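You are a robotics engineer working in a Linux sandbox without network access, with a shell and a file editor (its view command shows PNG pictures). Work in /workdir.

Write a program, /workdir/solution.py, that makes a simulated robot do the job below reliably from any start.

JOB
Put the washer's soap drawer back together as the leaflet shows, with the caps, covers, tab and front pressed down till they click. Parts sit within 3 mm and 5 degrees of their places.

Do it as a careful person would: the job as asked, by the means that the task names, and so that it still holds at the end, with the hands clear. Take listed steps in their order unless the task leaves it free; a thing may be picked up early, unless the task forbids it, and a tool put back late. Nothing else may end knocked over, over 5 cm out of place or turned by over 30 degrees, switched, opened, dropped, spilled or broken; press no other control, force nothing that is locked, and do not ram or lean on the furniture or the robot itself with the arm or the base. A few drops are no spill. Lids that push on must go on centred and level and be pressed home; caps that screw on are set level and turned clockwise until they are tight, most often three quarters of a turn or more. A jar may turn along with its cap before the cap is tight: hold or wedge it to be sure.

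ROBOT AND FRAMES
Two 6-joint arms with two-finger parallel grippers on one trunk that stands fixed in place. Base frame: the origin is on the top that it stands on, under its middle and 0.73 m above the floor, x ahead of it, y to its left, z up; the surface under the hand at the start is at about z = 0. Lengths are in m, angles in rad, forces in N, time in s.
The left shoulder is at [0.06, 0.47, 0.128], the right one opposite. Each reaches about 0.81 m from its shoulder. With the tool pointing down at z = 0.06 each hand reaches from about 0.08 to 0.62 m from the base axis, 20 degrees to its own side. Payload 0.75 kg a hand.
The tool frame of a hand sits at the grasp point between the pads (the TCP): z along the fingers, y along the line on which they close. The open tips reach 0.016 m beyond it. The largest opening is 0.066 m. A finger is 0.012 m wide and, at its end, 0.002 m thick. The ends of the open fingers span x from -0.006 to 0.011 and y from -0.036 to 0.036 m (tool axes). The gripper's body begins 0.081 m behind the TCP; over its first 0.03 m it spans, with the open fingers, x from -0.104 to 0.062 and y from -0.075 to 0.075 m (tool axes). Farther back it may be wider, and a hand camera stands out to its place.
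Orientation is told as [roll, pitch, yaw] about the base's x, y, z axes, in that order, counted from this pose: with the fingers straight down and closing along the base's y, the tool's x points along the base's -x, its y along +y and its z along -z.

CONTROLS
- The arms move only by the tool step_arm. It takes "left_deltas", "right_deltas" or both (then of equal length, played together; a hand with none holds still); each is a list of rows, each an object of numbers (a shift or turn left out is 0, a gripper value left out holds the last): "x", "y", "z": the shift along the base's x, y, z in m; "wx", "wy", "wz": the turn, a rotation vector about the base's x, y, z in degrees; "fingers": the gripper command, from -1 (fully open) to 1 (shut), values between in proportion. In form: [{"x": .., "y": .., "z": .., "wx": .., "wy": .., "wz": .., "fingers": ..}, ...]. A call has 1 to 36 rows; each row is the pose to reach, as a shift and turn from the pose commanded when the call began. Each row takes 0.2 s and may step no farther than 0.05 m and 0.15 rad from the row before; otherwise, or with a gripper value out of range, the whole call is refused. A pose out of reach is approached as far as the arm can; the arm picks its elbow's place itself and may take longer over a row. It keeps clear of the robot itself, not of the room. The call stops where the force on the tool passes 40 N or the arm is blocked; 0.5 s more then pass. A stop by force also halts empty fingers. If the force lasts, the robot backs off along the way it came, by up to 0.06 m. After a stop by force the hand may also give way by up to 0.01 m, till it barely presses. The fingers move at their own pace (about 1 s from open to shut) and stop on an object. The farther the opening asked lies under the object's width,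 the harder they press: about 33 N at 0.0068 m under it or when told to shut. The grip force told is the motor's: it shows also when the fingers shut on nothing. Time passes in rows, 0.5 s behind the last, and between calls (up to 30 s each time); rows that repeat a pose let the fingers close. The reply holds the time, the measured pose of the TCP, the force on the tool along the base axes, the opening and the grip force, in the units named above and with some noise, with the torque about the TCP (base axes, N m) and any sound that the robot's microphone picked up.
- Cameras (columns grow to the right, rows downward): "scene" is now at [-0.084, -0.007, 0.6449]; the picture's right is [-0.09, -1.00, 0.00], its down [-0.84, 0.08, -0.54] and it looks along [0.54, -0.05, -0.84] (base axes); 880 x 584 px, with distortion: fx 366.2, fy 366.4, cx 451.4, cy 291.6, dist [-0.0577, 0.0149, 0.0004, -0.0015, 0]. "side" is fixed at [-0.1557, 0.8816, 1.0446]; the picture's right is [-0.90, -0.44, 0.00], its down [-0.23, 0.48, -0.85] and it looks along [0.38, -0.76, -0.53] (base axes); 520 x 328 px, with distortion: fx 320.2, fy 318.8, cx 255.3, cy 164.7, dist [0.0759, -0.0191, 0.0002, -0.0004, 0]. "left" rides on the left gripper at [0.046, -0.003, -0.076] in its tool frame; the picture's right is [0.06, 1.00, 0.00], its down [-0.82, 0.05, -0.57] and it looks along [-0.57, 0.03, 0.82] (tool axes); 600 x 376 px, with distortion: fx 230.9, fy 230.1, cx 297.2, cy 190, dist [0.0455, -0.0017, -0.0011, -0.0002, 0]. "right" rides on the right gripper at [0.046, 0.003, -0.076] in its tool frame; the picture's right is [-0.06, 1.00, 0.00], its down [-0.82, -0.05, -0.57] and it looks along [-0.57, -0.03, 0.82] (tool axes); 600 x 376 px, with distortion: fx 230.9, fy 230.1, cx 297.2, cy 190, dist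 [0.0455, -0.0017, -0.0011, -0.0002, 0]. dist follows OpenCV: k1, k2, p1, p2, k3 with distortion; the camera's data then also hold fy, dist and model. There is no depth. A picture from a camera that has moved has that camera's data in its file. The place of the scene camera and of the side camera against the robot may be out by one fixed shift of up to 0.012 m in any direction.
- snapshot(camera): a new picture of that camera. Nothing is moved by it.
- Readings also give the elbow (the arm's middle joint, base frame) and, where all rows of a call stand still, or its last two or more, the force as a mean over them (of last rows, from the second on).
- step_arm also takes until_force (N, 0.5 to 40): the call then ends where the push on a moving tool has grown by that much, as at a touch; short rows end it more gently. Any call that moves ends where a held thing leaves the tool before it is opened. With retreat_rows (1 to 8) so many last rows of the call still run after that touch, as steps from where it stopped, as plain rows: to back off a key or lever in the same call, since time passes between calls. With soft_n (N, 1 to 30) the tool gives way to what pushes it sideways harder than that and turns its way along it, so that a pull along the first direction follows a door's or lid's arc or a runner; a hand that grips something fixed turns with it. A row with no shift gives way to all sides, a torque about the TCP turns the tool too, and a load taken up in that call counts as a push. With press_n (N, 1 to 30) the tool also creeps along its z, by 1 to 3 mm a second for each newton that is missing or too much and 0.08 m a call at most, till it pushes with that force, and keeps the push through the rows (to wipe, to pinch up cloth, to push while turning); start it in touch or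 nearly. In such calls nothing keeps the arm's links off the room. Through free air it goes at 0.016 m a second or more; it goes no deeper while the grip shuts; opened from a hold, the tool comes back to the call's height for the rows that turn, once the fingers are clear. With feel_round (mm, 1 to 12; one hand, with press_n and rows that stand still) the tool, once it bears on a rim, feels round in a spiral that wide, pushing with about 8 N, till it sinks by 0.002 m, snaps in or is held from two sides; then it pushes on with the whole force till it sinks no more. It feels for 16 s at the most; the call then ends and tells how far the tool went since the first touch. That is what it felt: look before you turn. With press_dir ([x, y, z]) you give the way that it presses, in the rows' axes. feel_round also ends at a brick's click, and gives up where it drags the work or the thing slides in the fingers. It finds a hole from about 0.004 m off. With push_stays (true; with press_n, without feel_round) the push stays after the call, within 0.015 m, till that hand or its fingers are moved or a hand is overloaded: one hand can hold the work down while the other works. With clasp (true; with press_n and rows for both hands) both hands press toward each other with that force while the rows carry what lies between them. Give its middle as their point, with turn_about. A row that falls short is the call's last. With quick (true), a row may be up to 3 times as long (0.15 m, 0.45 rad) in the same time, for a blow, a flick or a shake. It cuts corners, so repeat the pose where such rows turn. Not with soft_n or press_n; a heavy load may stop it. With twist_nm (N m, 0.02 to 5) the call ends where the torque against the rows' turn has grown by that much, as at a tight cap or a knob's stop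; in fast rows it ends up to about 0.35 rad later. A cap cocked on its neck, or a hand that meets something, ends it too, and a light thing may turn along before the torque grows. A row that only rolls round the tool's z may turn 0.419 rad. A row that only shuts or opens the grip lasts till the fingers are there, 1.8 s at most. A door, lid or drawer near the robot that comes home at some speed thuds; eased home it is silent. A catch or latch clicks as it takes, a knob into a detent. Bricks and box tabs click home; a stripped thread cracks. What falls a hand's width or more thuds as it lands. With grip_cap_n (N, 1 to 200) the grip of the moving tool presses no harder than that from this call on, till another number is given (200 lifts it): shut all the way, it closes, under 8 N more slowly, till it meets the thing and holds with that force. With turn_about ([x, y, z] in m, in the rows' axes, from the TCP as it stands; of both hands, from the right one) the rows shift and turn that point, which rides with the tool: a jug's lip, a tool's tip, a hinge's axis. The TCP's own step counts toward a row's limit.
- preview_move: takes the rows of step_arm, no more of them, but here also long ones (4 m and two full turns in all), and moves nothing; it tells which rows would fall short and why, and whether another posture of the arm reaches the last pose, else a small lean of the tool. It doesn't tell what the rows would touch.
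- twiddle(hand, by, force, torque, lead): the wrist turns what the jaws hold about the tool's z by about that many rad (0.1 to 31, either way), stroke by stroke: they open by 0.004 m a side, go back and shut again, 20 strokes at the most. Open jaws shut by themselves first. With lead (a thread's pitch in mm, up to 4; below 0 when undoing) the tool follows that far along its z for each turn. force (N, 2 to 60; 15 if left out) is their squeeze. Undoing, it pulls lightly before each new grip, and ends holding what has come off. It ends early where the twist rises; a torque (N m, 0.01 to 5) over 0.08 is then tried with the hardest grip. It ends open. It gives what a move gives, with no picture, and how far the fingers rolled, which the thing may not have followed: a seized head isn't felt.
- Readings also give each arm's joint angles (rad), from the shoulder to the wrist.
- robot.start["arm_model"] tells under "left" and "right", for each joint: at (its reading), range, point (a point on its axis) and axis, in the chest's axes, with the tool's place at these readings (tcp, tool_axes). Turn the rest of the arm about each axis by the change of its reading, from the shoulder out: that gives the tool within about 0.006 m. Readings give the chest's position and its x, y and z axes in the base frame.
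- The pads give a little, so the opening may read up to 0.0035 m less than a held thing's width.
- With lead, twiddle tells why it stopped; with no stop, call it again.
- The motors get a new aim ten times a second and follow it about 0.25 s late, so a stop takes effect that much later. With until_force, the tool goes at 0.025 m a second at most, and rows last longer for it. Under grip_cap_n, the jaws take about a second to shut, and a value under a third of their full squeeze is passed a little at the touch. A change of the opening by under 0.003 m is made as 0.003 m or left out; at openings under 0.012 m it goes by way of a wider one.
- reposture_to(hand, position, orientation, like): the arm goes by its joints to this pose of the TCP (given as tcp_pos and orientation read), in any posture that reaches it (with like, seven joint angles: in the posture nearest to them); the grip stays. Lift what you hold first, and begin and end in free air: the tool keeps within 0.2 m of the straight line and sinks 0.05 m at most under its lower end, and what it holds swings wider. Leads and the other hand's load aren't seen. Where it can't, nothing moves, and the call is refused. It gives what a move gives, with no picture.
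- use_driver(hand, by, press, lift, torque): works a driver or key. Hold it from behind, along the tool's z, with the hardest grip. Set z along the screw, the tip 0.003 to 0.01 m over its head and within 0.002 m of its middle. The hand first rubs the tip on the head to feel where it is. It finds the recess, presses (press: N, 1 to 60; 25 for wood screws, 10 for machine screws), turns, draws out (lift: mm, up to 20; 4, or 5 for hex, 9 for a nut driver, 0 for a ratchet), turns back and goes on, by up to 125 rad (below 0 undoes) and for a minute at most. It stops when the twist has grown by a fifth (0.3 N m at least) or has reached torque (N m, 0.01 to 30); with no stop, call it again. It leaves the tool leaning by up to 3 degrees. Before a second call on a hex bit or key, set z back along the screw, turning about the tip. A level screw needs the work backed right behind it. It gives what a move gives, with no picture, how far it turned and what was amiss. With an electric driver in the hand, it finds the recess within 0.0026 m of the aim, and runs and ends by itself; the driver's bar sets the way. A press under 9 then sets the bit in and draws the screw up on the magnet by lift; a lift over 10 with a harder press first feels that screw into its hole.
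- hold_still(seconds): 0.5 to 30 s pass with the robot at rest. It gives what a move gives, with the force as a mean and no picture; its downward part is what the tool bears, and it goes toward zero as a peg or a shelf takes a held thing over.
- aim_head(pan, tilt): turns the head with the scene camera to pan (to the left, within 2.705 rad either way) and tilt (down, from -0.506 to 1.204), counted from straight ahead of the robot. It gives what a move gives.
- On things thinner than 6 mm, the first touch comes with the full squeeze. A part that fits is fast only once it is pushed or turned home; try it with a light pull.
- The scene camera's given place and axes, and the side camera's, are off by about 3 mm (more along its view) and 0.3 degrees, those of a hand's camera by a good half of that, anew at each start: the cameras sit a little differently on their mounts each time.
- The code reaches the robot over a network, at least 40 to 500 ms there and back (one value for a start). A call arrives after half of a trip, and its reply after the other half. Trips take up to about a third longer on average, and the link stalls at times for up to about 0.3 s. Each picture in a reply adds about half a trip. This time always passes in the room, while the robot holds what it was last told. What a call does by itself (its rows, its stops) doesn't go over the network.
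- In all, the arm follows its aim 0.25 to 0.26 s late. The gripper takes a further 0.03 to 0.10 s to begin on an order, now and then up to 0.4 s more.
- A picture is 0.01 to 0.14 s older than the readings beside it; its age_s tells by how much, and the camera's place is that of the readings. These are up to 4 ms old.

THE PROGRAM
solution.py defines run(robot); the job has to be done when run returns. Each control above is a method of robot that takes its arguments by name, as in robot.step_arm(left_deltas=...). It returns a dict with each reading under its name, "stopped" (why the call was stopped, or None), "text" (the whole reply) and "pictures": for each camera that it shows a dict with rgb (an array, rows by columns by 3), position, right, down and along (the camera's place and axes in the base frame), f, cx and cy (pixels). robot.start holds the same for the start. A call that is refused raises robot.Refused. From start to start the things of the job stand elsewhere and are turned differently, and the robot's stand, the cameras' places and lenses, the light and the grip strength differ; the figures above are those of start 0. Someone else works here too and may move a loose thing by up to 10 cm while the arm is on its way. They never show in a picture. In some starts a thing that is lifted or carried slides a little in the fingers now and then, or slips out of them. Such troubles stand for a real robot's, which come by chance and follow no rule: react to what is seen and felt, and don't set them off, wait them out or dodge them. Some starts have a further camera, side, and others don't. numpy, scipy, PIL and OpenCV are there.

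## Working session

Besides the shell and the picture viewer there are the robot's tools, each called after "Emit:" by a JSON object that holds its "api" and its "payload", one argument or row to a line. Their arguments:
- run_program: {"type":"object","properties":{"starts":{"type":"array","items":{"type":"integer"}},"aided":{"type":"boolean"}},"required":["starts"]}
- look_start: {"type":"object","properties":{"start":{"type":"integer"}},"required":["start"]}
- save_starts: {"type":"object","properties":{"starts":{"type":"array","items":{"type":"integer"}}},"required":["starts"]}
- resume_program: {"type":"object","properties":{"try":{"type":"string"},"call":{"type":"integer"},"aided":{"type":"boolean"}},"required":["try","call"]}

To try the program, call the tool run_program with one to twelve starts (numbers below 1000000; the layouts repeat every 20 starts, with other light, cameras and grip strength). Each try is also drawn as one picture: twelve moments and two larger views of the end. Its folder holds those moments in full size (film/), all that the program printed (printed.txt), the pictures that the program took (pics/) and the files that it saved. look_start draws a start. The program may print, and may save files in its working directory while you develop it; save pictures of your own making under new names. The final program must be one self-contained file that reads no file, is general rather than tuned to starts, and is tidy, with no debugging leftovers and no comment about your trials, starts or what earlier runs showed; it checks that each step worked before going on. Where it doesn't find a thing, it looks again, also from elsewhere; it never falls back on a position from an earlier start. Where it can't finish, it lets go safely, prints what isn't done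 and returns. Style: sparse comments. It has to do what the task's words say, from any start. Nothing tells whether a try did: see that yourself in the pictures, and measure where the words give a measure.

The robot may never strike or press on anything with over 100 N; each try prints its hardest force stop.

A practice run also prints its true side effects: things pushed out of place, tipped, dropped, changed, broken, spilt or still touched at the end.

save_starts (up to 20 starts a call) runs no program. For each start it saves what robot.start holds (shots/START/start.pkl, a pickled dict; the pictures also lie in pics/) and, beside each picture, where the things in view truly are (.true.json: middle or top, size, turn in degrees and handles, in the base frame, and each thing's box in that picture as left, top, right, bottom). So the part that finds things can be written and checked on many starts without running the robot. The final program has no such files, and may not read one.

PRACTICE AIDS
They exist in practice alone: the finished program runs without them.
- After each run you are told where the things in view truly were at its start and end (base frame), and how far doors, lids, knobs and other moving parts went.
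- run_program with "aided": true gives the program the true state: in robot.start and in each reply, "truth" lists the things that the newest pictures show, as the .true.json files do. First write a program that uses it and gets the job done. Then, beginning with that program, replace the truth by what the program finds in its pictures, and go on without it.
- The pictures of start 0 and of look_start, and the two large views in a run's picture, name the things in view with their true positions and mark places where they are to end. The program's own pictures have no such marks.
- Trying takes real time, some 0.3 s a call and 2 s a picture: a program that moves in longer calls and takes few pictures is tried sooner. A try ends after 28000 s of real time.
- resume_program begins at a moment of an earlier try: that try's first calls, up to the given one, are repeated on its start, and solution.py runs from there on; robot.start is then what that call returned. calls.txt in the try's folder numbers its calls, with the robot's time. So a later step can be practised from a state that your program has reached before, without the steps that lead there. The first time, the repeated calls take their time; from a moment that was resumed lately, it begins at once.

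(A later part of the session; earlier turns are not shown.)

```bash
cd /workdir/dev; cat src/6_*.py
```

```text
# ---------------------------------------------------------------- the filter

SWAY = variances(0.35, 0.1)
GOOD, FAIR = 0.68, 0.52  # the share of its edges that a thing must show: anywhere, and in its known place


def doubt(thing, T, shift, angle, pivot=None):
    """Covariance of a thing at pose T that may be off by so many mm and degrees."""
    cov = spread(T, apply(T, thing.shape.centre) if pivot is None else pivot, shift, angle)
    if thing.round:
        cov[5], cov[:, 5] = 0, 0
    return cov + variances(0.001, 0.001)


def sliding(thing):
    """How a held thing can slide between the fingers."""
    return doubt(thing, thing.T, (3, 0.1, 3), (0.2 if thing.holder.grip.square else 8, 8, 0.2), PAD)


class Head:
    name = "scene"

    def __init__(self):
        self.errors = np.zeros(6)
        self.span = self.balance = self.given = self.view = self.backdrop = None

    def camera(self):
        return self.given @ twist(self.errors)


class World:
    """A Kalman filter over the errors of the arms and cameras and the poses of all things."""

    def __init__(self, robot):
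        self.robot, self.head = robot, Head()
        self.arms = [Arm(robot, "left", 1), Arm(robot, "right", -1)]
        self.tub, self.leaflet, self.parts = make_things()
        self.things = [self.tub, self.leaflet] + self.parts
        arm = block_diag(np.diag([0.025, 0.02, 0.02, 0.05, 0.05, 0.06]) ** 2, variances(1.5, 0.2), SWAY)
        blocks = [arm, arm, variances(7, 0.35)] + [np.eye(6)] * len(self.things)
        self.P, first = block_diag(*blocks), 0
        for item, block in zip(self.arms + [self.head] + self.things, blocks):
            item.span, first = slice(first, first + len(block)), first + len(block)

    def other(self, arm):
        return self.arms[arm is self.arms[0]]

    def around(self, thing):
        """The other things whose places are known, except those that sit in it."""
        return [t for t in self.things if t.T is not None and t is not thing and not (t.home and thing in (self.tub, t.host))]

    def screens(self, thing):
        return [(t.shape, t.place()) for t in self.around(thing)]

    def rows(self, item, first=0):
        return np.eye(len(self.P))[item.span][first:first + 6]

    def tool_rows(self, arm):
        """How the tool's pose, in its own axes, depends on the state."""
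        T, J, _ = arm.forward(arm.q + arm.errors[:6])
        return block_diag(T[:3, :3].T, T[:3, :3].T) @ J @ self.rows(arm) + self.rows(arm, 12)

    def camera_rows(self, eye):
        if eye is self.head:
            return self.rows(eye)
        return adjoint(inv(eye.mount)) @ self.tool_rows(eye) + self.rows(eye, 6)

    def pose_rows(self, item):
        if item in self.arms:
            return self.tool_rows(item)
        return self.rows(item) + (adjoint(inv(item.T)) @ self.pose_rows(item.holder) if item.holder else 0)

    def learn(self, H, S, miss, left=0):
        """Takes in a measurement that depends on the state by H; its covariance shrinks from S to left."""
        gain = np.linalg.solve(S, H @ self.P).T
        change = gain @ miss
        self.P -= gain @ (S - left) @ gain.T
        self.P = (self.P + self.P.T) / 2
        for item in self.arms + [self.head]:
            item.errors += change[item.span]
        for arm in self.arms:
            joints = slice(arm.span.start, arm.span.start + 6)
            self.P[joints, joints] += np.eye(6) * (0.05 * norm(change[joints])) ** 2
        for item in self.things:
            if item.T is not None:
                item.T = item.T @ twist(change[item.span])

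    def loosen(self, thing, cov):
        self.P[thing.span, thing.span] += cov

    def reset(self, thing, T, shift, angle, holder=None):
        thing.T, thing.holder = T, holder
        self.P[thing.span], self.P[:, thing.span] = 0, 0
        self.loosen(thing, doubt(thing, thing.place(), shift, angle))

    def rename(self, thing, T):
        """Swaps a thing's pose for T, which looks alike."""
        F, change = np.eye(len(self.P)), inv(thing.place()) @ T
        F[thing.span, thing.span] = adjoint(inv(change))
        self.P, thing.T = F @ self.P @ F.T, thing.T @ change

    def rebase(self, thing, holder):
        """Hands a thing's pose over to a holder, or back to the base frame."""
        T, rows = thing.place(), self.pose_rows(thing)
        if holder:
            T = inv(holder.place()) @ T
            rows = rows - adjoint(inv(T)) @ self.pose_rows(holder)
        F = np.eye(len(self.P))
        F[thing.span] = rows
        self.P, thing.T, thing.holder = F @ self.P @ F.T, T, holder
        for arm in self.arms:
            arm.held = next((t for t in self.parts if t.holder is arm), None)

    def clasp(self, thing, move):
        """Hands a thing over to the fingers, which centre it and set it square."""
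        self.rebase(thing, move.arm)
        self.loosen(thing, doubt(thing, thing.T, (0.7, 2, 0.7), (4, 1.5, 4), PAD))
        move.arm.grip, held = move.grip, [1, 3, 5]
        miss = -twist_of(pose(-PAD) @ thing.T @ inv(move.hold) @ pose(PAD))
        H = (adjoint(pose(-PAD) @ thing.T) @ self.rows(thing))[held]
        self.learn(H, H @ self.P @ H.T + variances(0.3, (0.5, 0, 0.3))[held][:, held], miss[held])

    def wedge(self, thing, move):
        """Notes how a scooped thing has tipped about its edge on the lower finger; the opening tells how far."""
        arm = move.arm
        side, tipping = -np.sign(arm.tool()[2, 1]), np.interp(arm.width, (0.014, 0.019, 0.032), (45, 25, 0)) * DEG
        edge = np.array([0, side * arm.width / 2, 0.005])
        thing.T = pose(edge, turn(-side * tipping * X)) @ pose((0, -side * 0.0165, -0.005)) @ move.hold
        thing.holder, arm.held, arm.grip = arm, thing, move.grip
        self.P[thing.span], self.P[:, thing.span] = 0, 0
        self.loosen(thing, doubt(thing, thing.T, (3, 1, 3), (8, 4, 1), edge))

    def forget(self, thing):
        if thing.T is not None:
            self.rebase(thing, None)
            thing.last_seen, thing.former, thing.T = thing.middle(), thing.T, None
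        thing.inspected = False

    def accept(self, thing):
        """Notes that a part is home, where it hides some of its hosts."""
        thing.home, host, at = True, thing.host, thing.seat[:3, 3]
        self.rebase(thing, host)
        while host:
            host.looks = host.looks.with_solid(thing.shape, at)
            host, at = host.host, at + host.seat[:3, 3]

    def snap(self, eye):
        picture = self.robot.snapshot(camera=eye.name)["pictures"][eye.name]
        if eye is self.head:
            eye.given = camera_pose(picture)
        else:
            eye.q = eye.inverse(camera_pose(picture) @ inv(eye.mount), eye.q)
        for arm in self.arms:
            keep, sway = np.exp(-norm(arm.q - arm.seen_at) / 0.6), slice(arm.span.stop - 6, arm.span.stop)
            arm.errors[12:] *= keep
            self.P[sway] *= keep
            self.P[:, sway] *= keep
            self.P[sway, sway] += (1 - keep ** 2) * SWAY
            arm.seen_at = arm.q
        view = eye.view = View(picture, eye.camera(), 1.0 if eye.balance is None else eye.balance)
        for arm in self.arms:
            for solid in hand_solids(arm.width)[:4 if arm is eye else None]:
                view.cover(apply(arm.tool(), solid))
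        return view

    def balance(self, eye, view):
        """Takes a camera's colour cast from the tub's grey."""
        inside = np.random.default_rng(0).uniform((-0.1, -0.09, 0.058), (0.11, 0.09, 0.058), (600, 3))
        uv = view.pixels(apply(self.tub.T, inside))
        colours = view.image[view.index(uv[view.sees(uv)])]
        colours = colours[(colours.max(1) < 245) & (colours.min(1) > 50)]
        if len(colours) > 100:
            eye.balance = np.median(colours.mean(1, keepdims=True) / colours, axis=0)

    def track(self, eye, thing):
        """Fits a thing where it should be in the last picture, or near there if it has shifted, and learns from that."""
        view, T, others = eye.view, thing.place(), self.screens(thing)
        view.T = eye.camera()
        C = inv(view.T) @ T
        H = self.pose_rows(thing) - adjoint(inv(C)) @ self.camera_rows(eye)
        blur = 0.0008 * norm(apply(C, thing.shape.centre))
        S = H @ self.P @ H.T + doubt(thing, T, blur / MM, 2 * blur / max(thing.shape.size) / DEG)
        found, least = fit(view, thing.looks, T, S, others), 150 if thing is self.tub else 15
        fair, ahead = (FAIR - 0.06, 1) if thing.shape.hue else (FAIR, 4)
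        if thing.holder is None or thing.holder in self.arms:
            jump = sliding(thing) if thing.holder else doubt(thing, T, (5, 5, 1), (1, 1, 4))
            wide = fit(view, thing.looks, T, S + jump, others)
            if wide.support > 1.1 * found.support + ahead and wide.share > fair + 0.15 and wide.count > least:
                found, S = wide, S + jump
                self.loosen(thing, jump)
        if found.share < fair or found.count <= least:
            return False
        self.learn(H, S, twist_of(inv(T) @ found.T), found.cov)
        view.T = eye.camera()
        if thing is self.tub and eye.balance is None:
            self.balance(eye, view)
        return True

    def look(self, eye, things):
        """Takes a picture and gives those of the things that it shows."""
        self.snap(eye)
        return [thing for thing in things if thing.T is not None and self.track(eye, thing)]

    def rate(self, eye, thing, T, shift, tilt):
        """Fits a thing near a guess; the head's last picture has a say in what a hand's camera sees."""
        others = self.screens(thing)
        found = fit(eye.view, thing.looks, T, doubt(thing, T, shift, (tilt, tilt, max(tilt, 5))), others)
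        if eye is not self.head and found.share > FAIR:
            second = fit(self.head.view, thing.looks, found.T, doubt(thing, found.T, 4, 1), others)
            if second.count > 25:
                found.share = (found.share + second.share) / 2
        likely = (1 if tilt < 2 else 0.8) * (1 if -0.004 < thing.lowest(found.T) < 0.014 else 0.8)
        found.score, found.level = max(found.score, 0) * found.share ** 4 * likely, tilt < 2
        return found

    def note_backdrop(self):
        """Keeps the head's picture, without the loose parts, to tell later where something has fallen."""
        view = self.head.backdrop = copy.deepcopy(self.head.view)
        for thing in self.parts:
            if thing.T is not None and not thing.holder:
                view.cover(apply(thing.T, thing.shape.points))

    def changes(self, thing):
        """Marks the head's pixels that may have changed since a thing was picked up."""
        now, then = self.head.view, thing.backdrop
        if then is None or abs(now.T - then.T).max() > 0.03:
            return np.ones_like(now.free)
        a, b = (cv2.GaussianBlur(view.image, (0, 0), 1) for view in (now, then))
        differs = abs(a - b * np.median(a / (b + 1), axis=(0, 1))).max(2) > 8 + 0.04 * b.mean(2)
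        differs = cv2.morphologyEx(np.uint8(differs), cv2.MORPH_OPEN, np.ones((4, 4)))
        return cv2.dilate(differs | 1 - (now.free & then.free), np.ones((11, 11)))

    def find(self, eye, thing, within=9):
        """Searches the last picture for a thing, however it lies, within a distance of its last place."""
        for each in (eye, self.head):
            each.view.T = each.camera()
        near, shape, changes = thing.middle(), thing.looks, self.changes(thing)
        rivals = [t for t in self.around(thing) if not shape.hue or shape.hue == t.shape.hue or t is self.leaflet]
        if thing.backdrop is not None:
            rivals = [t for t in rivals if t is not self.tub]

        def vacant(P, margin):
            ok = changes[self.head.view.index(self.head.view.pixels(P))] > 0
            for rival in rivals:
                Q = apply(inv(rival.place()), P) - rival.shape.centre
                if rival is self.leaflet:
                    Q[:, 0] = np.minimum(Q[:, 0], 0)
                ok &= (abs(Q) - rival.shape.size / 2).max(1) > margin
            return ok

        def on_table(P):
            return (abs(P[:, :2] - (0.38, 0)) < (0.34, 0.6)).all(1) & (norm((P - near)[:, :2]) < within) & vacant(P, 0.004)

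        def over_tub(P):
            return on_table(P) & (abs(apply(inv(self.tub.T), P))[:, :2] < (0.13, 0.11)).all(1)

        def possible(T):
            points = apply(T, shape.points[::3])
            return on_table(apply(T, [shape.centre]))[0] and vacant(points, -0.006).mean() > 0.85 and points[:, 2].min() > -0.012

        rests = sorted([*thing.stands, *thing.lies], key=lambda R: -R[2, 2])
        rounds = [(rests[:1], 0.005, on_table), (rests[1:], 0.005, on_table)] + [(rests, 0.062, over_tub)] * bool(thing.host)
        if thing.backdrop is not None:
            rounds += [(tipped_anyhow(int(30 + 400 * max(shape.size))), level, on_table) for level in (0.008, 0.035)]
        best = Fit(None)
        if thing.host and thing.host.T is not None and norm((thing.goal()[:3, 3] - near)[:2]) < 0.06:
            found = self.rate(eye, thing, thing.goal(), 4, 1)
            best = found if thing.is_seated(found.T) else best
        for n, (turns, level, where) in enumerate(rounds):
            for T in search(eye.view, shape, turns, level, where) + [thing.former] * (n == 0 and thing.former is not None):
                fits = [self.rate(eye, thing, T, 4, 1.5)] if n < 3 else [self.rate(eye, thing, T, 8, 10)]
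                if n or T[2, 2] < 0.99:
                    fits += [self.rate(eye, thing, T if n < 3 else fits[0].T, 4, 6)]
                for found in fits:
                    if found.score > best.score and (shape.hue or found.count > 100) and possible(found.T):
                        best = found
            if best.share > 0.8 + 0.07 * (n > 0 and best.T is not None and not best.level) and (n or eye is self.head and best.share > 0.85 and not thing.round):
                break
        if best.share < GOOD:
            return False
        if thing is self.tub:
            foot = eye.view.on_plane(eye.view.pixels(apply(best.T, 0.05 * Z)), 0.05)[0] * (1, 1, 0)
            self.reset(thing, pose(foot, turn(yaw_of(best.T) * Z)), (20, 20, 0.3), (0.05, 0.05, 3))
        else:
            self.reset(thing, best.T, (8, 8, 4), (1, 1, 5) if best.level else (3, 3, 5))
        thing.inspected, thing.top_known = eye is not self.head, not thing.round
        self.track(eye, thing)
        return True

    def check_top(self, view, cap):
        """Tells a cap's shut end from its open one, if the view shows either well."""
        T, radius, height = cap.place(), cap.shape.rods[0, 2], cap.shape.rods[0, 4]
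        eye, a = apply(inv(T), view.T[:3, 3]), np.linspace(0, 2 * np.pi, 24, endpoint=False)
        end = height * Z * (eye[2] > height / 2)
        rings = np.array([0.15, 0.35, 0.72])[:, None, None] * radius * np.c_[np.cos(a), np.sin(a), 0 * a]
        uv = view.pixels(apply(T, end + rings))
        if abs(unit(eye - end)[2]) > 0.6 and view.sees(uv).all():
            shade = view.sample(uv).mean(2)
            hollow = shade[:2].mean() < 0.85 * np.median(shade[2])
            if hollow == end.any():
                self.rename(cap, T @ pose(height * Z, turn(np.pi * Y)))
            cap.top_known = True

    def clearance(self, P, *but):
        """The least distance of points from the things that stand about, if it is small."""
        least = 0.06
        for thing in self.things:
            if thing.T is not None and thing.holder not in self.arms and thing not in but:
                Q = apply(inv(thing.place()), P)
                Q = Q[(abs(Q - thing.shape.centre) - thing.shape.size / 2).max(1) < least]
                least = min(least, thing.shape.distance(Q).min()) if len(Q) else least
        return least

    def arm_gap(self, arm, T, other_T=None):
        other = self.other(arm)
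        (a, ra), (b, rb) = arm.spheres(T), other.spheres(other.tool() if other_T is None else other_T)
        return (norm(a[:, None] - b) - ra[:, None] - rb).min()
```

```bash
cd /workdir/dev; cat src/7_*.py
```

```text
# ---------------------------------------------------------------- plans

SPARE = [(0.17, -0.015), (0.17, -0.09), (0.17, 0.06), (0.15, -0.16), (0.15, 0.13), (0.13, -0.23), (0.13, 0.2)]


def ways_to_hold(thing):
    """The thing's poses in the tool's frame, with their grips and costs."""
    ways = []
    for grip, side, tilt in itertools.product(thing.grips, (1, -1)[thing.round:], range(-176, 180, 8)):
        y = side * grip.axis
        z = turn(tilt * DEG * y) @ unit(y * y[2] - Z)
        R = np.c_[np.cross(y, z), y, z]
        for shallow in (0, 0.003)[:1 + grip.square]:
            tool = backed(pose(grip.point - R @ PAD, R), shallow)
            if thing.shape.distance(apply(tool, np.vstack(hand_solids(grip.width + 0.005)))).min() > 0.001:
                ways.append((inv(tool), grip, grip.cost + shallow / 0.002))
    return ways


class Move:
    """An arm takes a thing at pose start, holds it at pose hold in its tool frame, and brings it to goal."""

    def __init__(self, arm, hold, grip, start, goal, seats):
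        self.arm, self.hold, self.grip, self.start, self.goal, self.seats = arm, hold, grip, start, goal, seats
        self.steady = True


class Planner:
    def __init__(self, world):
        self.world, self.holds, self.misses = world, {}, []

    @staticmethod
    def strain(arm, T):
        """How awkward tool poses are."""
        (yaw, ahead), stretch = arm.heading(T), arm.stretch(T)
        cost = (lean(T) / (20 * DEG)) ** 2 + 0.4 * ((yaw - ahead) / (90 * DEG)) ** 2 + 0.4 * (stretch > 0.57)
        return np.where((lean(T) < 62 * DEG) & (0.22 < stretch) & (stretch < REACH) & (abs(yaw - ahead) < 2.8), cost, np.inf)

    def fits(self, arm, T, width, floor, rise, thing, margin=0.0015):
        """Whether the arm has room with its tool at T and on its way there, and can rise from there."""
        hand = np.vstack(hand_solids(width))
        if apply(T, hand)[:, 2].min() < floor + margin or arm.stretch(shifted(T, rise * Z)) > REACH:
            return False
        if any(self.world.clearance(apply(backed(T, back), hand), thing) < margin for back in (0, 0.015, 0.03)):
            return False
        return self.world.clearance(arm.links(T), thing) > LINK and arm.can_reach(T) and arm.can_reach(shifted(T, rise * Z))

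    def spare_places(self, thing, R):
        """Free places for a thing turned by R on the table before the tub."""
        for spot in SPARE[::-1] if thing.in_the_way else SPARE:
            T = pose((*spot, 0) - R @ thing.shape.centre, R)
            T = shifted(T, -thing.lowest(T) * Z)
            P = apply(T, thing.shape.points[::3])
            if self.world.clearance(P, thing) > 0.02 and norm(P[:, :2]).min() > 0.085:
                yield T

    def plan(self, thing):
        """The next move on a thing's way to its seat; first it may have to be stood up, or just got out of a fix."""
        if thing.top_known and not thing.in_the_way:
            move = self.first_move(thing, thing.stands, True)
        else:
            move = self.first_move(thing, thing.stands, False, thing.stands[0][2, 2])
        return move or self.plan_rescue(thing)

    def plan_rescue(self, thing):
        """A move that brings a thing to the open table, tipped as it is."""
        move = self.first_move(thing, [thing.place()[:3, :3]], False)
        if not move:
            raise Blocked(f"no hand can bring the {thing.name} from where it is to its place")
        move.steady = False
        return move

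    def first_move(self, thing, stands, seats, upright=-1):
        """The first of the easiest moves, by way of rests on the table, to the seat or to a rest that is so upright."""
        arms, held = self.world.arms, thing.holder
        if thing not in self.holds:
            self.holds[thing] = ways_to_hold(thing)
        holds = ([(thing.T, held.grip, 0)] if held else []) + self.holds[thing]
        turns = [turn(yaw * DEG * Z) @ R for R in stands for yaw in range(0, 45 if thing.round and R[2, 2] > 0.9 else 360, 45)]
        rests = [T for R in turns for T in itertools.islice(self.spare_places(thing, R), 2)]
        stances = np.array([thing.spun(T) for T in [thing.place()] + rests + [thing.goal()]])
        tools = stances[:, None] @ np.array([inv(hold[0]) for hold in holds])[:, None]
        cost = np.stack([self.strain(arm, tools) for arm in arms], 1)  # by stance, arm, hold and spin
        checked, last = np.zeros(cost.shape, bool), len(stances) - 1
        cost[last] = 2 * cost[last] if seats else np.inf
        for miss in self.misses:
            cost += 2.5 * (abs(tools - miss) * (1, 1, 1, 15) < 0.3).all((-2, -1))[:, None]
        if held:
            cost[0], checked[0] = np.inf, True
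            cost[0, arms.index(held), 0, 0] = 0
        ends = np.r_[False, (stances[1:-1, 0, 2, 2] > upright - 0.01) & (not seats), seats]

        def holds_up(n, a, h, s):
            if not checked[n, a, h, s]:
                T, checked[n, a, h, s] = stances[n, s], True
                rise = max(thing.travel + 0.012, 0.08 - T[2, 3]) if n == last else 0.04
                margin = 0.0015 if holds[h][1].square and not (held and h == 0) else -0.001
                if not self.fits(arms[a], tools[n, h, s], holds[h][1].opening, thing.lowest(T), rise, thing, margin):
                    cost[n, a, h, s] = np.inf
            return np.isfinite(cost[n, a, h, s])

        while path := cheapest_path(cost, np.array([hold[2] for hold in holds]) + 1.5, ends):
            if all([holds_up(*grasp) for grasp in path]):
                (_, a, h, s), (n, _, _, t) = path[:2]
                return Move(arms[a], *holds[h][:2], stances[0, s], stances[n, t], n == last)

    def viewpoints(self, arm, point, distances, cost):
        """Tool poses from which the hand's camera looks at a point, best first; cost rates yaw, tilt and distance."""
        options = itertools.product(np.arange(-180, 180, 15) * DEG, np.arange(0, 50, 12) * DEG, distances)
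        for yaw, tilt, distance in sorted(options, key=lambda option: cost(*option)):
            T = pointing((0, 0, 0), yaw, tilt)
            T = shifted(T, point - apply(T, arm.mount[:3, 3] + distance * turn(-19 * DEG * Y) @ Z))
            if arm.stretch(T) < 0.575 and apply(T, HAND)[:, 2].min() > 0.06 and self.room(arm, T, HAND) > 0.025:
                if arm.can_reach(T):
                    yield T

    def over(self, arm, point, distance, yaw=0.0, tilt=0.0):
        return next(self.viewpoints(arm, point, distance + np.array([0, 0.03, 0.06, 0.1]),
                                    lambda y, t, d: 1 - np.cos(y - yaw) + 3 * (t - tilt) ** 2 + 6 * d), None)

    def beside(self, arm, point, worker_poses):
        """The way to a view across that of the working hand."""
        across = self.world.other(arm).heading(worker_poses[0])[0]
        views = self.viewpoints(arm, point, (0.15, 0.175, 0.2, 0.23, 0.27),
                                lambda y, t, d: 2 * np.cos(y - across) ** 2 + 4 * (t - 0.6) ** 2 + 12 * d)
        views = (T for T in views if all(self.world.arm_gap(arm, T, other) > 0.022 for other in worker_poses))
        return next(filter(None, (self.route(arm, T, OPEN) for T in itertools.islice(views, 25))), None)

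    def fingertip(self, thing):
        """The arm and tool pose that put shut fingers on a part's button from above."""
        options = []
        for arm, yaw, tilt in itertools.product(self.world.arms, range(-180, 180, 15), (0, 8, 16, 24)):
            T = pointing((0, 0, 0), yaw * DEG, tilt * DEG)
            T = shifted(T, apply(thing.place(), thing.button) - apply(T, TIP))
            options.append((self.strain(arm, T) + tilt / 8, len(options), arm, T))
        for _, _, arm, T in sorted(options):
            if self.fits(arm, shifted(T, 0.003 * Z), 0, 0, 0.025, thing):
                return arm, T
        raise Trouble("no hand has room to press")

    def room(self, arm, T, load):
        """How far the arm and the points load of its tool keep from all things and the mast, and above the mats."""
        P = apply(T, load)
        return min(self.world.clearance(P), P[:, 2].min() - 0.018, norm(P[:, :2]).min() - MAST + 0.02,
                   self.world.clearance(arm.links(T)) - LINK + 0.015)

    def route(self, arm, B, width):
        """Poses that lead to B, rising as far as is needed to clear all things; None if there is no such way."""
        A, load = arm.tool(), np.vstack(hand_solids(width))
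        if arm.held:
            load = np.vstack([load, apply(arm.held.T, arm.held.shape.points[::5])])
        gap = min(0.015, self.world.arm_gap(arm, A) - 0.005)
        low, high = sorted((A[2, 3], B[2, 3]))
        least = 0.125 if not arm.held and norm(A[:2, 3] - B[:2, 3]) > 0.06 else 0
        for top in np.r_[max(low, least), np.arange(max(high, least), 0.36, 0.015)]:
            up, over = (shifted(T, max(top - T[2, 3], 0) * Z) for T in (A, B))
            rise, across, sink = (arm.line(P, Q, step) if abs(P - Q).max() > 1e-6 else []
                                  for P, Q, step in ((A, up, 0.04), (up, over, 0.04), (over, B, 0.025)))
            if not arm.can_follow(rise + across, 0.07):
                across = arm.swing(up, over)
            across = [shifted(T, 1.3 * max(MAST + 0.005 - norm(apply(T, load)[:, :2]).min(), 0) * X) for T in across]
            if all(self.room(arm, T, load) > 0.012 for P, Q in zip([up] + across, across + [over])
                   for T in arm.between(P, Q, (0, 0.33, 0.67))):
                poses = rise + across + sink or [B]
                smooth = arm.can_follow(poses, 0.02) or not arm.at_ease(arm.q, 0.04)
                return poses if smooth and all(self.world.arm_gap(arm, T) > gap for T in poses) else None


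def cheapest_path(cost, hold_cost, ends):
    """The grasps (stance, arm, hold, spin), taking and leaving in turn, that lead from stance 0 to one of the ends."""
    least, to_go = cost.min(3), np.where(ends, 0, np.inf)
    for _ in range(5):
        arriving = least + to_go[:, None, None]
        arriving[0] = np.inf
        leaving = 0.5 * least + hold_cost + arriving.min(0)
        to_go = np.where(ends, 0, leaving.min((1, 2)))
    path, here = [], 0
    while np.isfinite(to_go[0]) and not ends[here]:
        a, h = np.unravel_index(leaving[here].argmin(), leaving[here].shape)
        there = arriving[:, a, h].argmin()
        path += [(n, a, h, cost[n, a, h].argmin()) for n in (here, there)]
        here = there
    return path
```

```bash
cd /workdir/dev; cat src/8_*.py
```

```text
# ---------------------------------------------------------------- the job

class Job:
    def __init__(self, robot):
        self.robot, self.world = robot, World(robot)
        self.planner, self.arms, self.tub = Planner(self.world), self.world.arms, self.world.tub
        self.mishaps, self.gaze = (Trouble, robot.Refused), None

    def travel(self, arm, T, width=None):
        other, span = self.world.other(arm), max(width or 0, arm.width)
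        poses = self.planner.route(arm, T, span)
        if not poses and not other.held and T is not arm.rest:
            self.park(other)
            poses = self.planner.route(arm, T, span)
        if not poses:
            raise Trouble(f"the {arm.name} hand finds no way")
        arm.follow(poses, width)

    def park(self, *arms):
        away = [arm for arm in arms if norm(arm.tool()[:3, 3] - arm.rest[:3, 3]) > 0.03]
        for arm in sorted(away, key=lambda a: not self.planner.route(a, a.rest, a.width)):
            self.travel(arm, arm.rest)

    def gazes(self):
        for gaze in ((-0.1, 0.95), (0.35, 1.05), (-0.55, 1.05)):
            if gaze != self.gaze:
                self.gaze = gaze
                self.robot.aim_head(pan=gaze[0], tilt=gaze[1])
            yield self.world.snap(self.world.head)

    def overview(self):
        """Looks from the head where the tub and the loose things are now."""
        world, head = self.world, self.world.head
        self.park(*self.arms)
        if not any(self.tub.T is not None and world.track(head, self.tub) or world.find(head, self.tub) for _ in self.gazes()):
            raise Trouble("the tub is not in sight")
        loose = sorted((t for t in world.things[1:] if not t.holder), key=lambda t: (t is not world.leaflet, not t.shape.hue))
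        lost = [t for t in loose if t.T is None or not world.track(head, t)]
        for thing in lost:
            world.forget(thing)
        for thing in lost:
            world.find(head, thing)
        world.note_backdrop()

    def survey(self):
        """Finds all things, then learns each arm's errors from views of the tub."""
        for arm in self.arms:
            arm.move(arm.rest, OPEN)
        self.overview()
        for arm in self.arms:
            for yaw, tilt in ((50, 12), (0, 12), (85, 36)):
                T = self.planner.over(arm, apply(self.tub.T, (-0.03, 0, 0.05)), 0.2, -arm.side * yaw * DEG, tilt * DEG)
                if T is not None:
                    self.travel(arm, T)
                    if not self.world.look(arm, [self.tub]):
                        self.overview()
            self.park(arm)
        for thing in self.world.parts:
            if not thing.shape.hue and thing.T is not None and thing.T[2, 2] < 0.99:
                self.inspect(thing, thing.middle())

    def inspect(self, thing, spot, yaw=0, farther=0.0):
        """Searches for a thing with a hand's camera above a spot."""
        world, distance = self.world, 0.135 + 0.4 * max(thing.shape.size) + farther
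        for arm in sorted(self.arms, key=lambda a: norm(spot - a.shoulder)):
            T = self.planner.over(arm, spot, distance, arm.side * yaw * DEG)
            if T is not None:
                self.travel(arm, T, OPEN)
                world.look(arm, [self.tub])
                world.forget(thing)
                thing.last_seen = spot
                return world.find(arm, thing, distance)
        return False

    def locate(self, thing):
        """Finds how a thing lies: where the head sees it, else with the hands all over the table."""
        world = self.world
        for _ in range(2):
            self.overview()
            if any(self.inspect(thing, thing.middle(), yaw) for yaw in (0, -80)):
                return
        thing.backdrop = None
        self.park(*self.arms)
        if any(world.find(world.head, thing) and self.inspect(thing, thing.middle()) for _ in self.gazes()):
            return
        for x, y in itertools.product((0.42, 0.2), (-0.1, -0.35, 0.15)):
            if self.inspect(thing, np.array([x, y, 0]), 0, 0.08) and self.inspect(thing, thing.middle()):
                return
        raise Blocked(f"the {thing.name} is not in sight")

    def approach(self, thing):
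        """Plans a move and brings its hand before the thing, until the hand's camera bears the plan out."""
        world = self.world
        for _ in range(4):
            move = self.planner.plan(thing)
            arm, before, settled = move.arm, backed(move.start @ inv(move.hold), 0.055), thing.top_known
            world.rename(thing, move.start)
            self.travel(arm, arm.between(before, before, [1])[0], OPEN)
            if not world.look(arm, [thing]):
                break
            if not settled:
                world.check_top(arm.view, thing)
            if thing.is_near(thing.place(), move.start, 12, 10) and settled == thing.top_known:
                world.rename(thing, thing.spun_like(thing.place(), move.start))
                return move
        self.planner.misses.append(move.start @ inv(move.hold))
        raise Trouble(f"the {thing.name} is not where it was seen")

    def pick(self, thing, move):
        world, arm = self.world, move.arm
        before = backed(thing.place() @ inv(move.hold), 0.024)
        self.planner.misses.append(thing.place() @ inv(move.hold))
        arm.move(before, move.grip.opening, 0.02)
        arm.settle(before, 0.0015)
        if not world.look(arm, [thing]):
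            raise Trouble(f"the {thing.name} is gone")
        grasp = thing.place() @ inv(move.hold)
        if norm(backed(grasp, 0.024)[:3, 3] - arm.tool()[:3, 3]) > 0.003:
            arm.settle(backed(grasp, 0.024), 0.0015)
        arm.slide(apply(grasp, PAD) - apply(arm.tool(), PAD))
        arm.check_free()
        arm.settle(grasp, 0.0014)
        thing.backdrop = world.head.backdrop
        if move.grip.square:
            arm.set_fingers(0)
            if not -0.0045 < arm.width - move.grip.width < 0.003:
                raise Trouble(f"the hand missed the {thing.name}")
            world.clasp(thing, move)
            arm.slipped = False
            arm.slide(0.04 * Z)
        else:
            self.scoop(thing, move)
        self.planner.misses.pop()

    def scoop(self, thing, move):
        """Slides the lower fingertip along the table under a thing's edge, grips it and lifts it."""
        arm = move.arm
        arm.clicked = False
        arm.lower(0.008, 3)
        arm.ease()
        arm.slide(0.011 * unit(arm.tool()[:3, 2] * (1, 1, 0)), 0.003)
        arm.set_fingers(0)
        arm.slipped = False
        arm.slide(0.09 * Z, 0.006)
        if arm.width < 0.012:
            raise Trouble(f"the hand missed the {thing.name}")
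        self.world.wedge(thing, move)

    def check_hold(self, thing):
        """Looks how a thing sits in the fingers, as it may have slid; false if it shows that it sits otherwise."""
        arm = thing.holder
        if arm.has_lost_hold():
            raise Trouble(f"the {thing.name} has slipped out")
        view = self.world.snap(arm)
        if len(trace(view, thing.shape, thing.place())[0]) < 22:
            return True
        for _ in range(3):
            if self.world.track(arm, thing):
                return True
            self.world.loosen(thing, 1.5 * sliding(thing))
        return False

    def let_go(self, thing):
        arm = thing.holder
        self.world.rebase(thing, None)
        self.world.loosen(thing, doubt(thing, thing.T, 1, 2))
        arm.ease()
        arm.set_fingers(min(arm.width + 0.012, OPEN))
        arm.draw_back(-0.045 * arm.tool()[:3, 2])

    def set_down(self, thing, move):
        world, arm, goal = self.world, thing.holder, move.goal
        self.travel(arm, shifted(goal @ inv(thing.T), 0.03 * Z))
        self.check_hold(thing)
        arm.move(shifted(goal @ inv(thing.T), 0.01 * Z), step=0.015)
        arm.clicked = False
        arm.lower(thing.lowest(thing.place()) + 0.01, 4)
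        self.let_go(thing)
        T = pose(thing.T[:3, 3], righting(thing.T[:3, :3] @ goal[2, :3], Z) @ thing.T[:3, :3])
        world.reset(thing, shifted(T, -thing.lowest(T) * Z), (2, 2, 0.3), (0.3, 0.3, 3))
        thing.in_the_way = False
        if not move.steady:
            world.forget(thing)

    def line_up(self, thing, move):
        """Looks at a held part and the tub with both hands' cameras."""
        world, arm = self.world, move.arm
        world.loosen(self.tub, doubt(self.tub, self.tub.T, (0.2, 0.2, 0), (0, 0, 0.1)))
        things = list(dict.fromkeys([self.tub, thing.host, thing]))
        seen = [t for eye in (world.other(arm), arm) for t in world.look(eye, things)]
        if self.tub not in seen:
            self.back_off()
            self.overview()
            raise Trouble("the tub had been moved")
        if thing not in seen or not thing.is_near(thing.T, move.hold, 4, 7):
            raise Trouble(f"the {thing.name} has slid in the fingers")

    def insert(self, thing, move):
        """Lines a held part up over its seat, lowers it and presses it home."""
        world, arm, watcher = self.world, move.arm, self.world.other(move.arm)
        spin = thing.spun_like(np.eye(4), inv(thing.goal()) @ move.goal)

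        def tool_at(height):
            return thing.goal() @ pose(height * Z) @ spin @ inv(thing.T)

        def height():
            return (inv(thing.goal()) @ thing.place())[2, 3]

        near, foot, down = thing.travel + 0.007, thing.T[:3, 3], unit(0.1 * self.tub.T[:3, 0] - Z)
        self.travel(arm, tool_at(max(near + 0.005, 0.07 - thing.goal()[2, 3])))
        way = self.planner.beside(watcher, apply(thing.goal(), (near + 0.01) * Z), (arm.tool(), tool_at(0)))
        if way:
            watcher.follow(way, OPEN)
        self.line_up(thing, move)
        for _ in range(3):
            aim = tool_at(near)
            arm.settle(aim, 0.0012, foot, down)
            self.line_up(thing, move)
            if norm(apply(aim, foot) - apply(tool_at(near), foot)) < 0.0015:
                break
        aside = min(thing.tries // 2, 2) * 0.0005 * turn(2.4 * thing.tries * Z) @ X
        thing.tries += 1
        arm.settle(shifted(tool_at(thing.travel + 0.003), aside), 0.0005, foot, down)
        arm.clicked, stiff = False, thing.button is not None and not thing.round
        arm.lower(height() + 0.005, 7)
        if stiff and height() < 0.5 * thing.travel:
            arm.lower(height() - 0.002, 12)
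        if height() > max(0.004, 0.25 * thing.travel) and not arm.clicked:
            raise Trouble(f"the {thing.name} did not go in")
        if stiff:
            arm.press(33)
        self.let_go(thing)
        world.reset(thing, thing.seat @ spin, (0.7, 0.7, 0.4), (0.3, 0.3, 0.8), thing.host)
        if thing.button is None:
            seen = [t for eye in (watcher, arm) for t in world.look(eye, [self.tub, thing])]
            self.confirm(thing, thing in seen and thing.is_seated(thing.place()))
        else:
            self.confirm(thing, arm.clicked or self.press(thing))

    def press(self, thing):
        """Presses a part down with shut fingers, and tells whether it clicked."""
        arm, T = self.planner.fingertip(thing)
        self.travel(arm, shifted(T, 0.02 * Z), 0)
        arm.settle(shifted(T, 0.005 * Z), 0.001, TIP, -Z)
        arm.clicked = False
        arm.lower(0.012, 7)
        arm.press(35)
        arm.draw_back(0.04 * Z)
        return arm.clicked

    def confirm(self, thing, home):
        if not home:
            raise Trouble(f"the {thing.name} does not sit right")
        self.world.accept(thing)

    def back_off(self):
        """Frees the hands after a mishap."""
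        for arm in self.arms:
            if arm.held and arm.has_lost_hold():
                self.world.forget(arm.held)
            T, hand = arm.tool(), np.vstack(hand_solids(arm.width))
            if arm.held:
                arm.draw_back(max(0.085 - arm.held.lowest(arm.held.place()), 0.005) * Z)
            elif self.planner.room(arm, T, hand) < 0.012:
                if arm.width > 0.003:
                    arm.set_fingers(min(arm.width + 0.006, OPEN))
                arm.draw_back(-0.05 * T[:3, 2])

    def carry(self, thing):
        """Takes a held thing one move nearer to its place."""
        move = self.planner.plan(thing) if self.check_hold(thing) else self.planner.plan_rescue(thing)
        self.planner.misses.append(move.goal @ inv(move.hold))
        if move.seats:
            self.insert(thing, move)
        else:
            self.set_down(thing, move)
        self.planner.misses.pop()

    def make_room(self, thing):
        """Stands the nearest loose part aside."""
        loose = [t for t in self.world.parts if t is not thing and t.T is not None and not t.holder]
        gaps = [t.shape.distance(apply(inv(t.T), [thing.middle()]))[0] - max(thing.shape.size) / 2 for t in loose]
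        if not thing.in_the_way and min(gaps, default=1) < 0.06:
            other = loose[np.argmin(gaps)]
            other.in_the_way = True
            self.work_on(other, lambda: not other.in_the_way)

    def work_on(self, thing, done):
        """Moves a part until done() says so, finding it anew after each mishap."""
        self.planner.misses, pressed, patience = [], False, 18
        failure = Trouble(f"the {thing.name} could not be brought to its place")
        while patience > 0:
            patience -= 1
            try:
                if thing.holder not in self.arms:
                    if not thing.inspected:
                        self.locate(thing)
                    if thing.is_seated(thing.place()) and not pressed:
                        pressed = True
                        return self.confirm(thing, thing.button is None or self.press(thing))
                    self.pick(thing, self.approach(thing))
                self.carry(thing)
                if done():
                    return
            except self.mishaps as mishap:
                failure = mishap
                self.back_off()
                if thing.holder not in self.arms:
                    self.world.forget(thing)
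                if isinstance(mishap, Blocked) and thing.holder:
                    self.lay_down(thing.holder)
                elif isinstance(mishap, Blocked):
                    patience -= 2
                    self.make_room(thing)
        raise failure

    def lay_down(self, arm):
        """Lowers what a hand holds onto whatever lies under it."""
        arm.clicked = False
        arm.lower(arm.held.lowest(arm.held.place()) + 0.01, 4)
        thing = arm.held
        self.let_go(thing)
        self.world.forget(thing)

    def finish(self):
        """Lets go of everything and takes the hands clear."""
        for attempt in range(4):
            try:
                for arm in self.arms:
                    if arm.held and attempt < 2:
                        self.set_down(arm.held, self.planner.plan_rescue(arm.held))
                    elif arm.held:
                        self.lay_down(arm)
                return self.park(*self.arms)
            except self.mishaps:
                self.back_off()

    def run(self):
        try:
            self.survey()
            for thing in self.world.parts:
                self.work_on(thing, lambda: thing.home)
        except self.mishaps as mishap:
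            print(f"Stopped: {mishap}.")
        self.finish()
        undone = [thing.name for thing in self.world.parts if not thing.home]
        print(f"Not fitted: {', '.join(undone)}." if undone else "The soap drawer is together.")


def run(robot):
    Job(robot).run()
```

```bash
cd /workdir; ls -la --time-style=full-iso v/chg_* v/ov.png; cat dev/t33.py; cat dev/debug.py | head -120; cat dev/drop.py dev/x31.py
```

```text
-rw-r--r-- 1 agent agent 526877 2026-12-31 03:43:50.909166908 +0000 v/chg_015_start22.png
-rw-r--r-- 1 agent agent 588363 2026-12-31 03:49:31.125183172 +0000 v/chg_015_start27.png
-rw-r--r-- 1 agent agent 519186 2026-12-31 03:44:06.453167651 +0000 v/chg_015_start36.png
-rw-r--r-- 1 agent agent 537353 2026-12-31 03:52:17.857191143 +0000 v/chg_016_start42.png
-rw-r--r-- 1 agent agent 564509 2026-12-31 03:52:05.085190533 +0000 v/chg_016_start46.png
-rw-r--r-- 1 agent agent 613654 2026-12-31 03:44:39.761169243 +0000 v/chg_016_start47.png
-rw-r--r-- 1 agent agent 543554 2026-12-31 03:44:47.409169609 +0000 v/chg_016_start51.png
-rw-r--r-- 1 agent agent 561735 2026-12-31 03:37:38.681149113 +0000 v/ov.png
import sys; sys.argv=sys.argv[:1]
exec(open('/workdir/dev/t32.py').read())
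def show(pl,t):
    c=time.process_time()
    try: m=pl.plan(t); a,b=m.start@inv(m.hold),m.goal@inv(m.hold); print('  plan',t.name,m.arm.name,m.seats,m.steady,m.grip.point*1000,m.grip.axis,f'lean {lean(a)/DEG:.0f} -> {lean(b)/DEG:.0f} up {m.goal[2,2]:.1f}',apply(m.goal,t.shape.centre),f'{time.process_time()-c:.1f}s'); return m
    except Trouble as e: print('  ',e,f'{time.process_time()-c:.1f}s')
if __name__=='__main__':
  for a in ("015_start32:289:right gate","015_start34:324:left gate","015_start37:369:right gate"):
    run,call,name=a.split(':'); print(a); R,w,t=setup(run,int(call),name); pl=Planner(w)
    for k in range(6):
        m=show(pl,t)
        if m and m.seats: break
        if m: t.T=m.goal; continue
        loose=[o for o in w.parts if o is not t and o.T is not None and not o.holder]
        gaps=[o.shape.distance(apply(inv(o.T),[t.middle()]))[0] for o in loose]; o=loose[np.argmin(gaps)]; o.in_the_way=o.top_known=True
        m=show(pl,o)
        if m: o.T=m.goal
  R=Run('015_start0'); w=world(R,248); arm=w.arms[0]; arm.read(R.calls[246][2]); pl=Planner(w); p=w.parts[-1]; p.top_known=True
  w.rebase(p,arm); arm.grip=p.grips[2]; m=show(pl,p); c=time.process_time(); poses=pl.route(arm,shifted(m.goal@inv(p.T),.03*Z),.02); print(len(poses),time.process_time()-c)
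  q=arm.q
  for T in poses[::3]: q=arm.joints_for(T,q); print(q,T[:3,3])

# ======================================================== development only
import pickle, time, traceback, sys
np.set_printoptions(precision=1, suppress=True, linewidth=220)
LOG = dict(calls=[], views=[])
CFG = {}
class Recorder:
    def __init__(s, robot): s.robot, s.start, s.Refused, s.truth, s.t = robot, robot.start, robot.Refused, {}, 0; s.note(robot.start)
    def note(s, r):
        s.t = r.get('t', s.t)
        if r.get('truth') and r.get('pictures'): s.truth = r['truth']
    def __getattr__(s, name):
        def call(**kw):
            r = getattr(s.robot, name)(**kw); s.note(r)
            LOG['calls'].append((name, kw, {k: ({c: {a: b for a, b in p.items() if a != 'rgb'} for c, p in v.items()} if k == 'pictures' else v) for k, v in r.items()}))
            extra = [l for l in r['text'].split('\n') if name != 'snapshot' and not l.startswith(('left_', 'right_', 'chest', 'head', 't:', 'stops so', 'truth')) and 'joints allow' not in l]
            if extra: say('  ROBOT', extra)
            return r
        return call
DBG = []
def say(*a):
    DBG.append(' '.join(map(str, (f'[{len(LOG["calls"])} {REC.t:.0f}s]', *a))))
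    if CFG.get('replay'): print(DBG[-1])
    else: open('debug.txt', 'a').write(DBG[-1] + '\n')
KEY = {'tub': 'tub', 'leaflet': 'leaflet', 'liquid': 'cup', 'release': 'tab', 'front': 'panel', 'short': 'short', 'right': 'gate', 'left': 'gate'}
def truth_err(w, thing):
    tub = [t for t in REC.truth if 'tub' in t['name']]
    c = [t for t in REC.truth if KEY.get(thing.name.split()[0], 'long' if 'cap' in thing.name else thing.name) in t['name']]
    if not c: return ''
    e = min((thing.middle() - t['centre'] for t in c), key=norm)
    return f'err {e * 1000}'
def rel(thing):
    if thing.host is None or thing.host.T is None or thing.T is None: return ''
    D = inv(thing.goal()) @ thing.place(); D = min(thing.spun(D), key=lambda T: norm(turn_of(T)))
    return f'seat {D[:3,3]*1000} {turn_of(D)/DEG}' if norm(D[:2, 3]) < 0.02 else f'at {thing.middle()*1000} up {thing.place()[2,2]:.2f} yaw {yaw_of(thing.place())/DEG:.0f}'
def wrap(cls, name, after=None, before=None):
    f = getattr(cls, name)
    def g(*a, **k):
        if before: before(*a, **k)
        r = f(*a, **k)
        if after: after(r, *a, **k)
        return r
    setattr(cls, name, g)
_fit = fit; FITS = []
def fit(*a, **k):
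    r = _fit(*a, **k); FITS.append(r); return r
def after_track(r, w, eye, thing):
    view = eye.view
    a, b = FITS[0], FITS[-1]
    sd = np.sqrt(np.diag(w.P)[thing.span])
    say(' ', 'track', eye.name, thing.name, 'ok' if r else 'FAIL', f'{a.count}/{a.share:.2f}/{a.support:.0f} {b.count}/{b.share:.2f}/{b.support:.0f}', 'JUMP' if b.support > 1.1 * a.support + (1 if thing.shape.hue else 4) and b.share > GOOD else '', rel(thing) if thing.host else thing.middle() * 1000, truth_err(w, thing))
    LOG['views'].append(dict(call=SNAP[0], cam=eye.name, T=view.T.copy(), thing=thing.name, ok=r, places={t.name: t.place() for t in w.things if t.T is not None}, hands=[(a.name, a.tool(), a.width) for a in w.arms], balance=eye.balance))
SNAP = [0]
def after_snap(r, w, eye): SNAP[0] = len(LOG['calls'])
wrap(World, 'track', after_track, lambda *a: FITS.clear()); wrap(World, 'snap', after_snap)
wrap(World, 'find', lambda r, w, eye, thing, within=None: say('  find', 'ok' if r else 'FAILED', eye.name, thing.name, *[f'{f.count}/{f.share:.2f}/{f.score:.0f}/{f.T[2,2]:.1f}' for f in sorted(RATES, key=lambda f: -f.score)[:4]], f'cpu {time.process_time():.0f}'), lambda *a: RATES.clear())
RATES = []; wrap(World, 'rate', lambda r, *a: RATES.append(r))
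def after_plan(m, p, thing):
    a, b = m.start @ inv(m.hold), m.goal @ inv(m.hold)
    say('PLAN', thing.name, m.arm.name, 'seat' if m.seats else 'table' if m.steady else 'rescue', 'held' if thing.holder else '', f'cost {lean(b)/DEG:.0f} pick yaw {m.arm.heading(a)[0]/DEG:.0f} lean {lean(a)/DEG:.0f}; goal yaw {m.arm.heading(b)[0]/DEG:.0f} lean {lean(b)/DEG:.0f} cpu {time.process_time():.0f}')
wrap(Planner, 'plan', after_plan)
def state(arm): return f'F {arm.force} w {arm.width*1000:.1f} ' + (rel(arm.held) if arm.held else f'tcp {arm.tool()[:3,3]*1000}')
def after_follow(r, arm, poses, width=None):
    T = arm.tool(); e = T[:3, 3] - poses[-1][:3, 3]
    say('    move', arm.name, len(poses), 'miss', e * 1000, f'{norm(turn_of(inv(T) @ poses[-1]))/DEG:.1f}deg', state(arm))
wrap(Arm, 'follow', after_follow)
N0 = [0]
def mark(*a, **k): N0[0] = len(LOG['calls'])
wrap(Arm, 'settle', lambda r, arm, T, tol, point=PAD, way=None: say('    settle', arm.name, len(LOG['calls']) - N0[0], 'miss', (apply(arm.tool(), point) - apply(T, point)) * 1000, f'{norm(turn_of(inv(arm.tool()) @ T))/DEG:.1f}deg', state(arm)), mark)
wrap(Arm, 'slide', lambda r, arm, d, step=0: say('    slide', arm.name, d * 1000, state(arm)))
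wrap(Arm, 'set_fingers', lambda r, arm, w: say('    fingers', arm.name, f'{w*1000:.0f} -> {arm.width*1000:.1f}'))
for n in ('pick', 'set_down', 'insert', 'press', 'inspect', 'confirm', 'make_room'):
    if hasattr(Job, n): wrap(Job, n, before=lambda j, thing, *a, n=n, **k: say(n.upper(), thing.name))
wrap(Job, 'overview', before=lambda j: say('OVERVIEW'))
wrap(World, 'accept', lambda r, w, t: say('HOME', t.name))
wrap(World, 'check_top', lambda r, w, v, t: say('NOTE top', t.top_known, f'{t.place()[2,2]:.1f}'))
wrap(Arm, 'press', lambda r, arm, most: say('    press', arm.name, len(LOG['calls']) - N0[0], [np.array(c[2][arm.name + '_contact_force']) for c in LOG['calls'][-3:-1] if c[0] == 'step_arm'], state(arm)), mark)
wrap(Trouble, '__init__', lambda r, s, *a: 'could not be brought' in a[0] or say('TROUBLE', *a))
def main(job): job.run()
def only(job, names):
    job.survey()
    for thing in job.world.parts:
        if any(n in thing.name for n in names):
            try: job.work_on(thing, lambda: thing.home)
            except job.mishaps:
                say('GAVE UP', thing.name); print('GAVE UP', thing.name); job.finish()
    job.finish()
def run(robot):
    global REC, JOB
    REC = Recorder(robot); LOG['start'] = robot.start
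    try:
        JOB = Job(REC); main(JOB)
    except Exception: say(traceback.format_exc()); print(traceback.format_exc()[-300:])
    finally:
        say('END cpu', time.process_time())
        if not CFG.get('replay'): pickle.dump(LOG, open('log.pkl', 'wb'))
# dev: let parts fall at a random point of a carry
DROP = dict(names=set(), rng=None)
_follow = Arm.follow
def follow(arm, poses, width=None):
    t = arm.held
    if t and t.name in DROP['names'] and len(poses) > 8 and DROP['rng'].random() < 0.7:
        DROP['names'].discard(t.name)
        _follow(arm, poses[:int(len(poses) * DROP['rng'].uniform(0.2, 1.05))], width)
        say('NOTE DROP', t.name, t.middle() * 1000)
        arm.set_fingers(arm.width + 0.008); arm.set_fingers(0); arm.slipped = True
        raise Trouble('dropped')
    _follow(arm, poses, width)
Arm.follow = follow
def with_drops(job, k=4):
    DROP['rng'] = rng = np.random.default_rng(int(abs(job.arms[0].q.sum()) * 1e7) % 2 ** 31)
    DROP['names'] = set(rng.choice([t.name for t in job.world.parts], k, replace=False))
    only(job, ['cap', 'cover', 'gate', 'cup', 'tab', 'panel'])
def main(job):
    T = REC.truth
    if any('panel' in t['name'] and t['centre'][2] < 0.02 for t in T) or not any('panel' in t['name'] for t in T): only(job, ['panel'])
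    elif any('long' in t['name'] and t['centre'][2] < 0.022 for t in T): only(job, ['bleach cap', 'softener cap'])
    else:
        DROP['rng'] = rng = np.random.default_rng(int(abs(job.arms[0].q.sum()) * 1e7) % 2 ** 31)
        DROP['names'] = set(rng.choice(['right gate', 'left gate', 'liquid cup', 'release tab', 'front panel'], 2, replace=False))
        only(job, list(DROP['names']))
```

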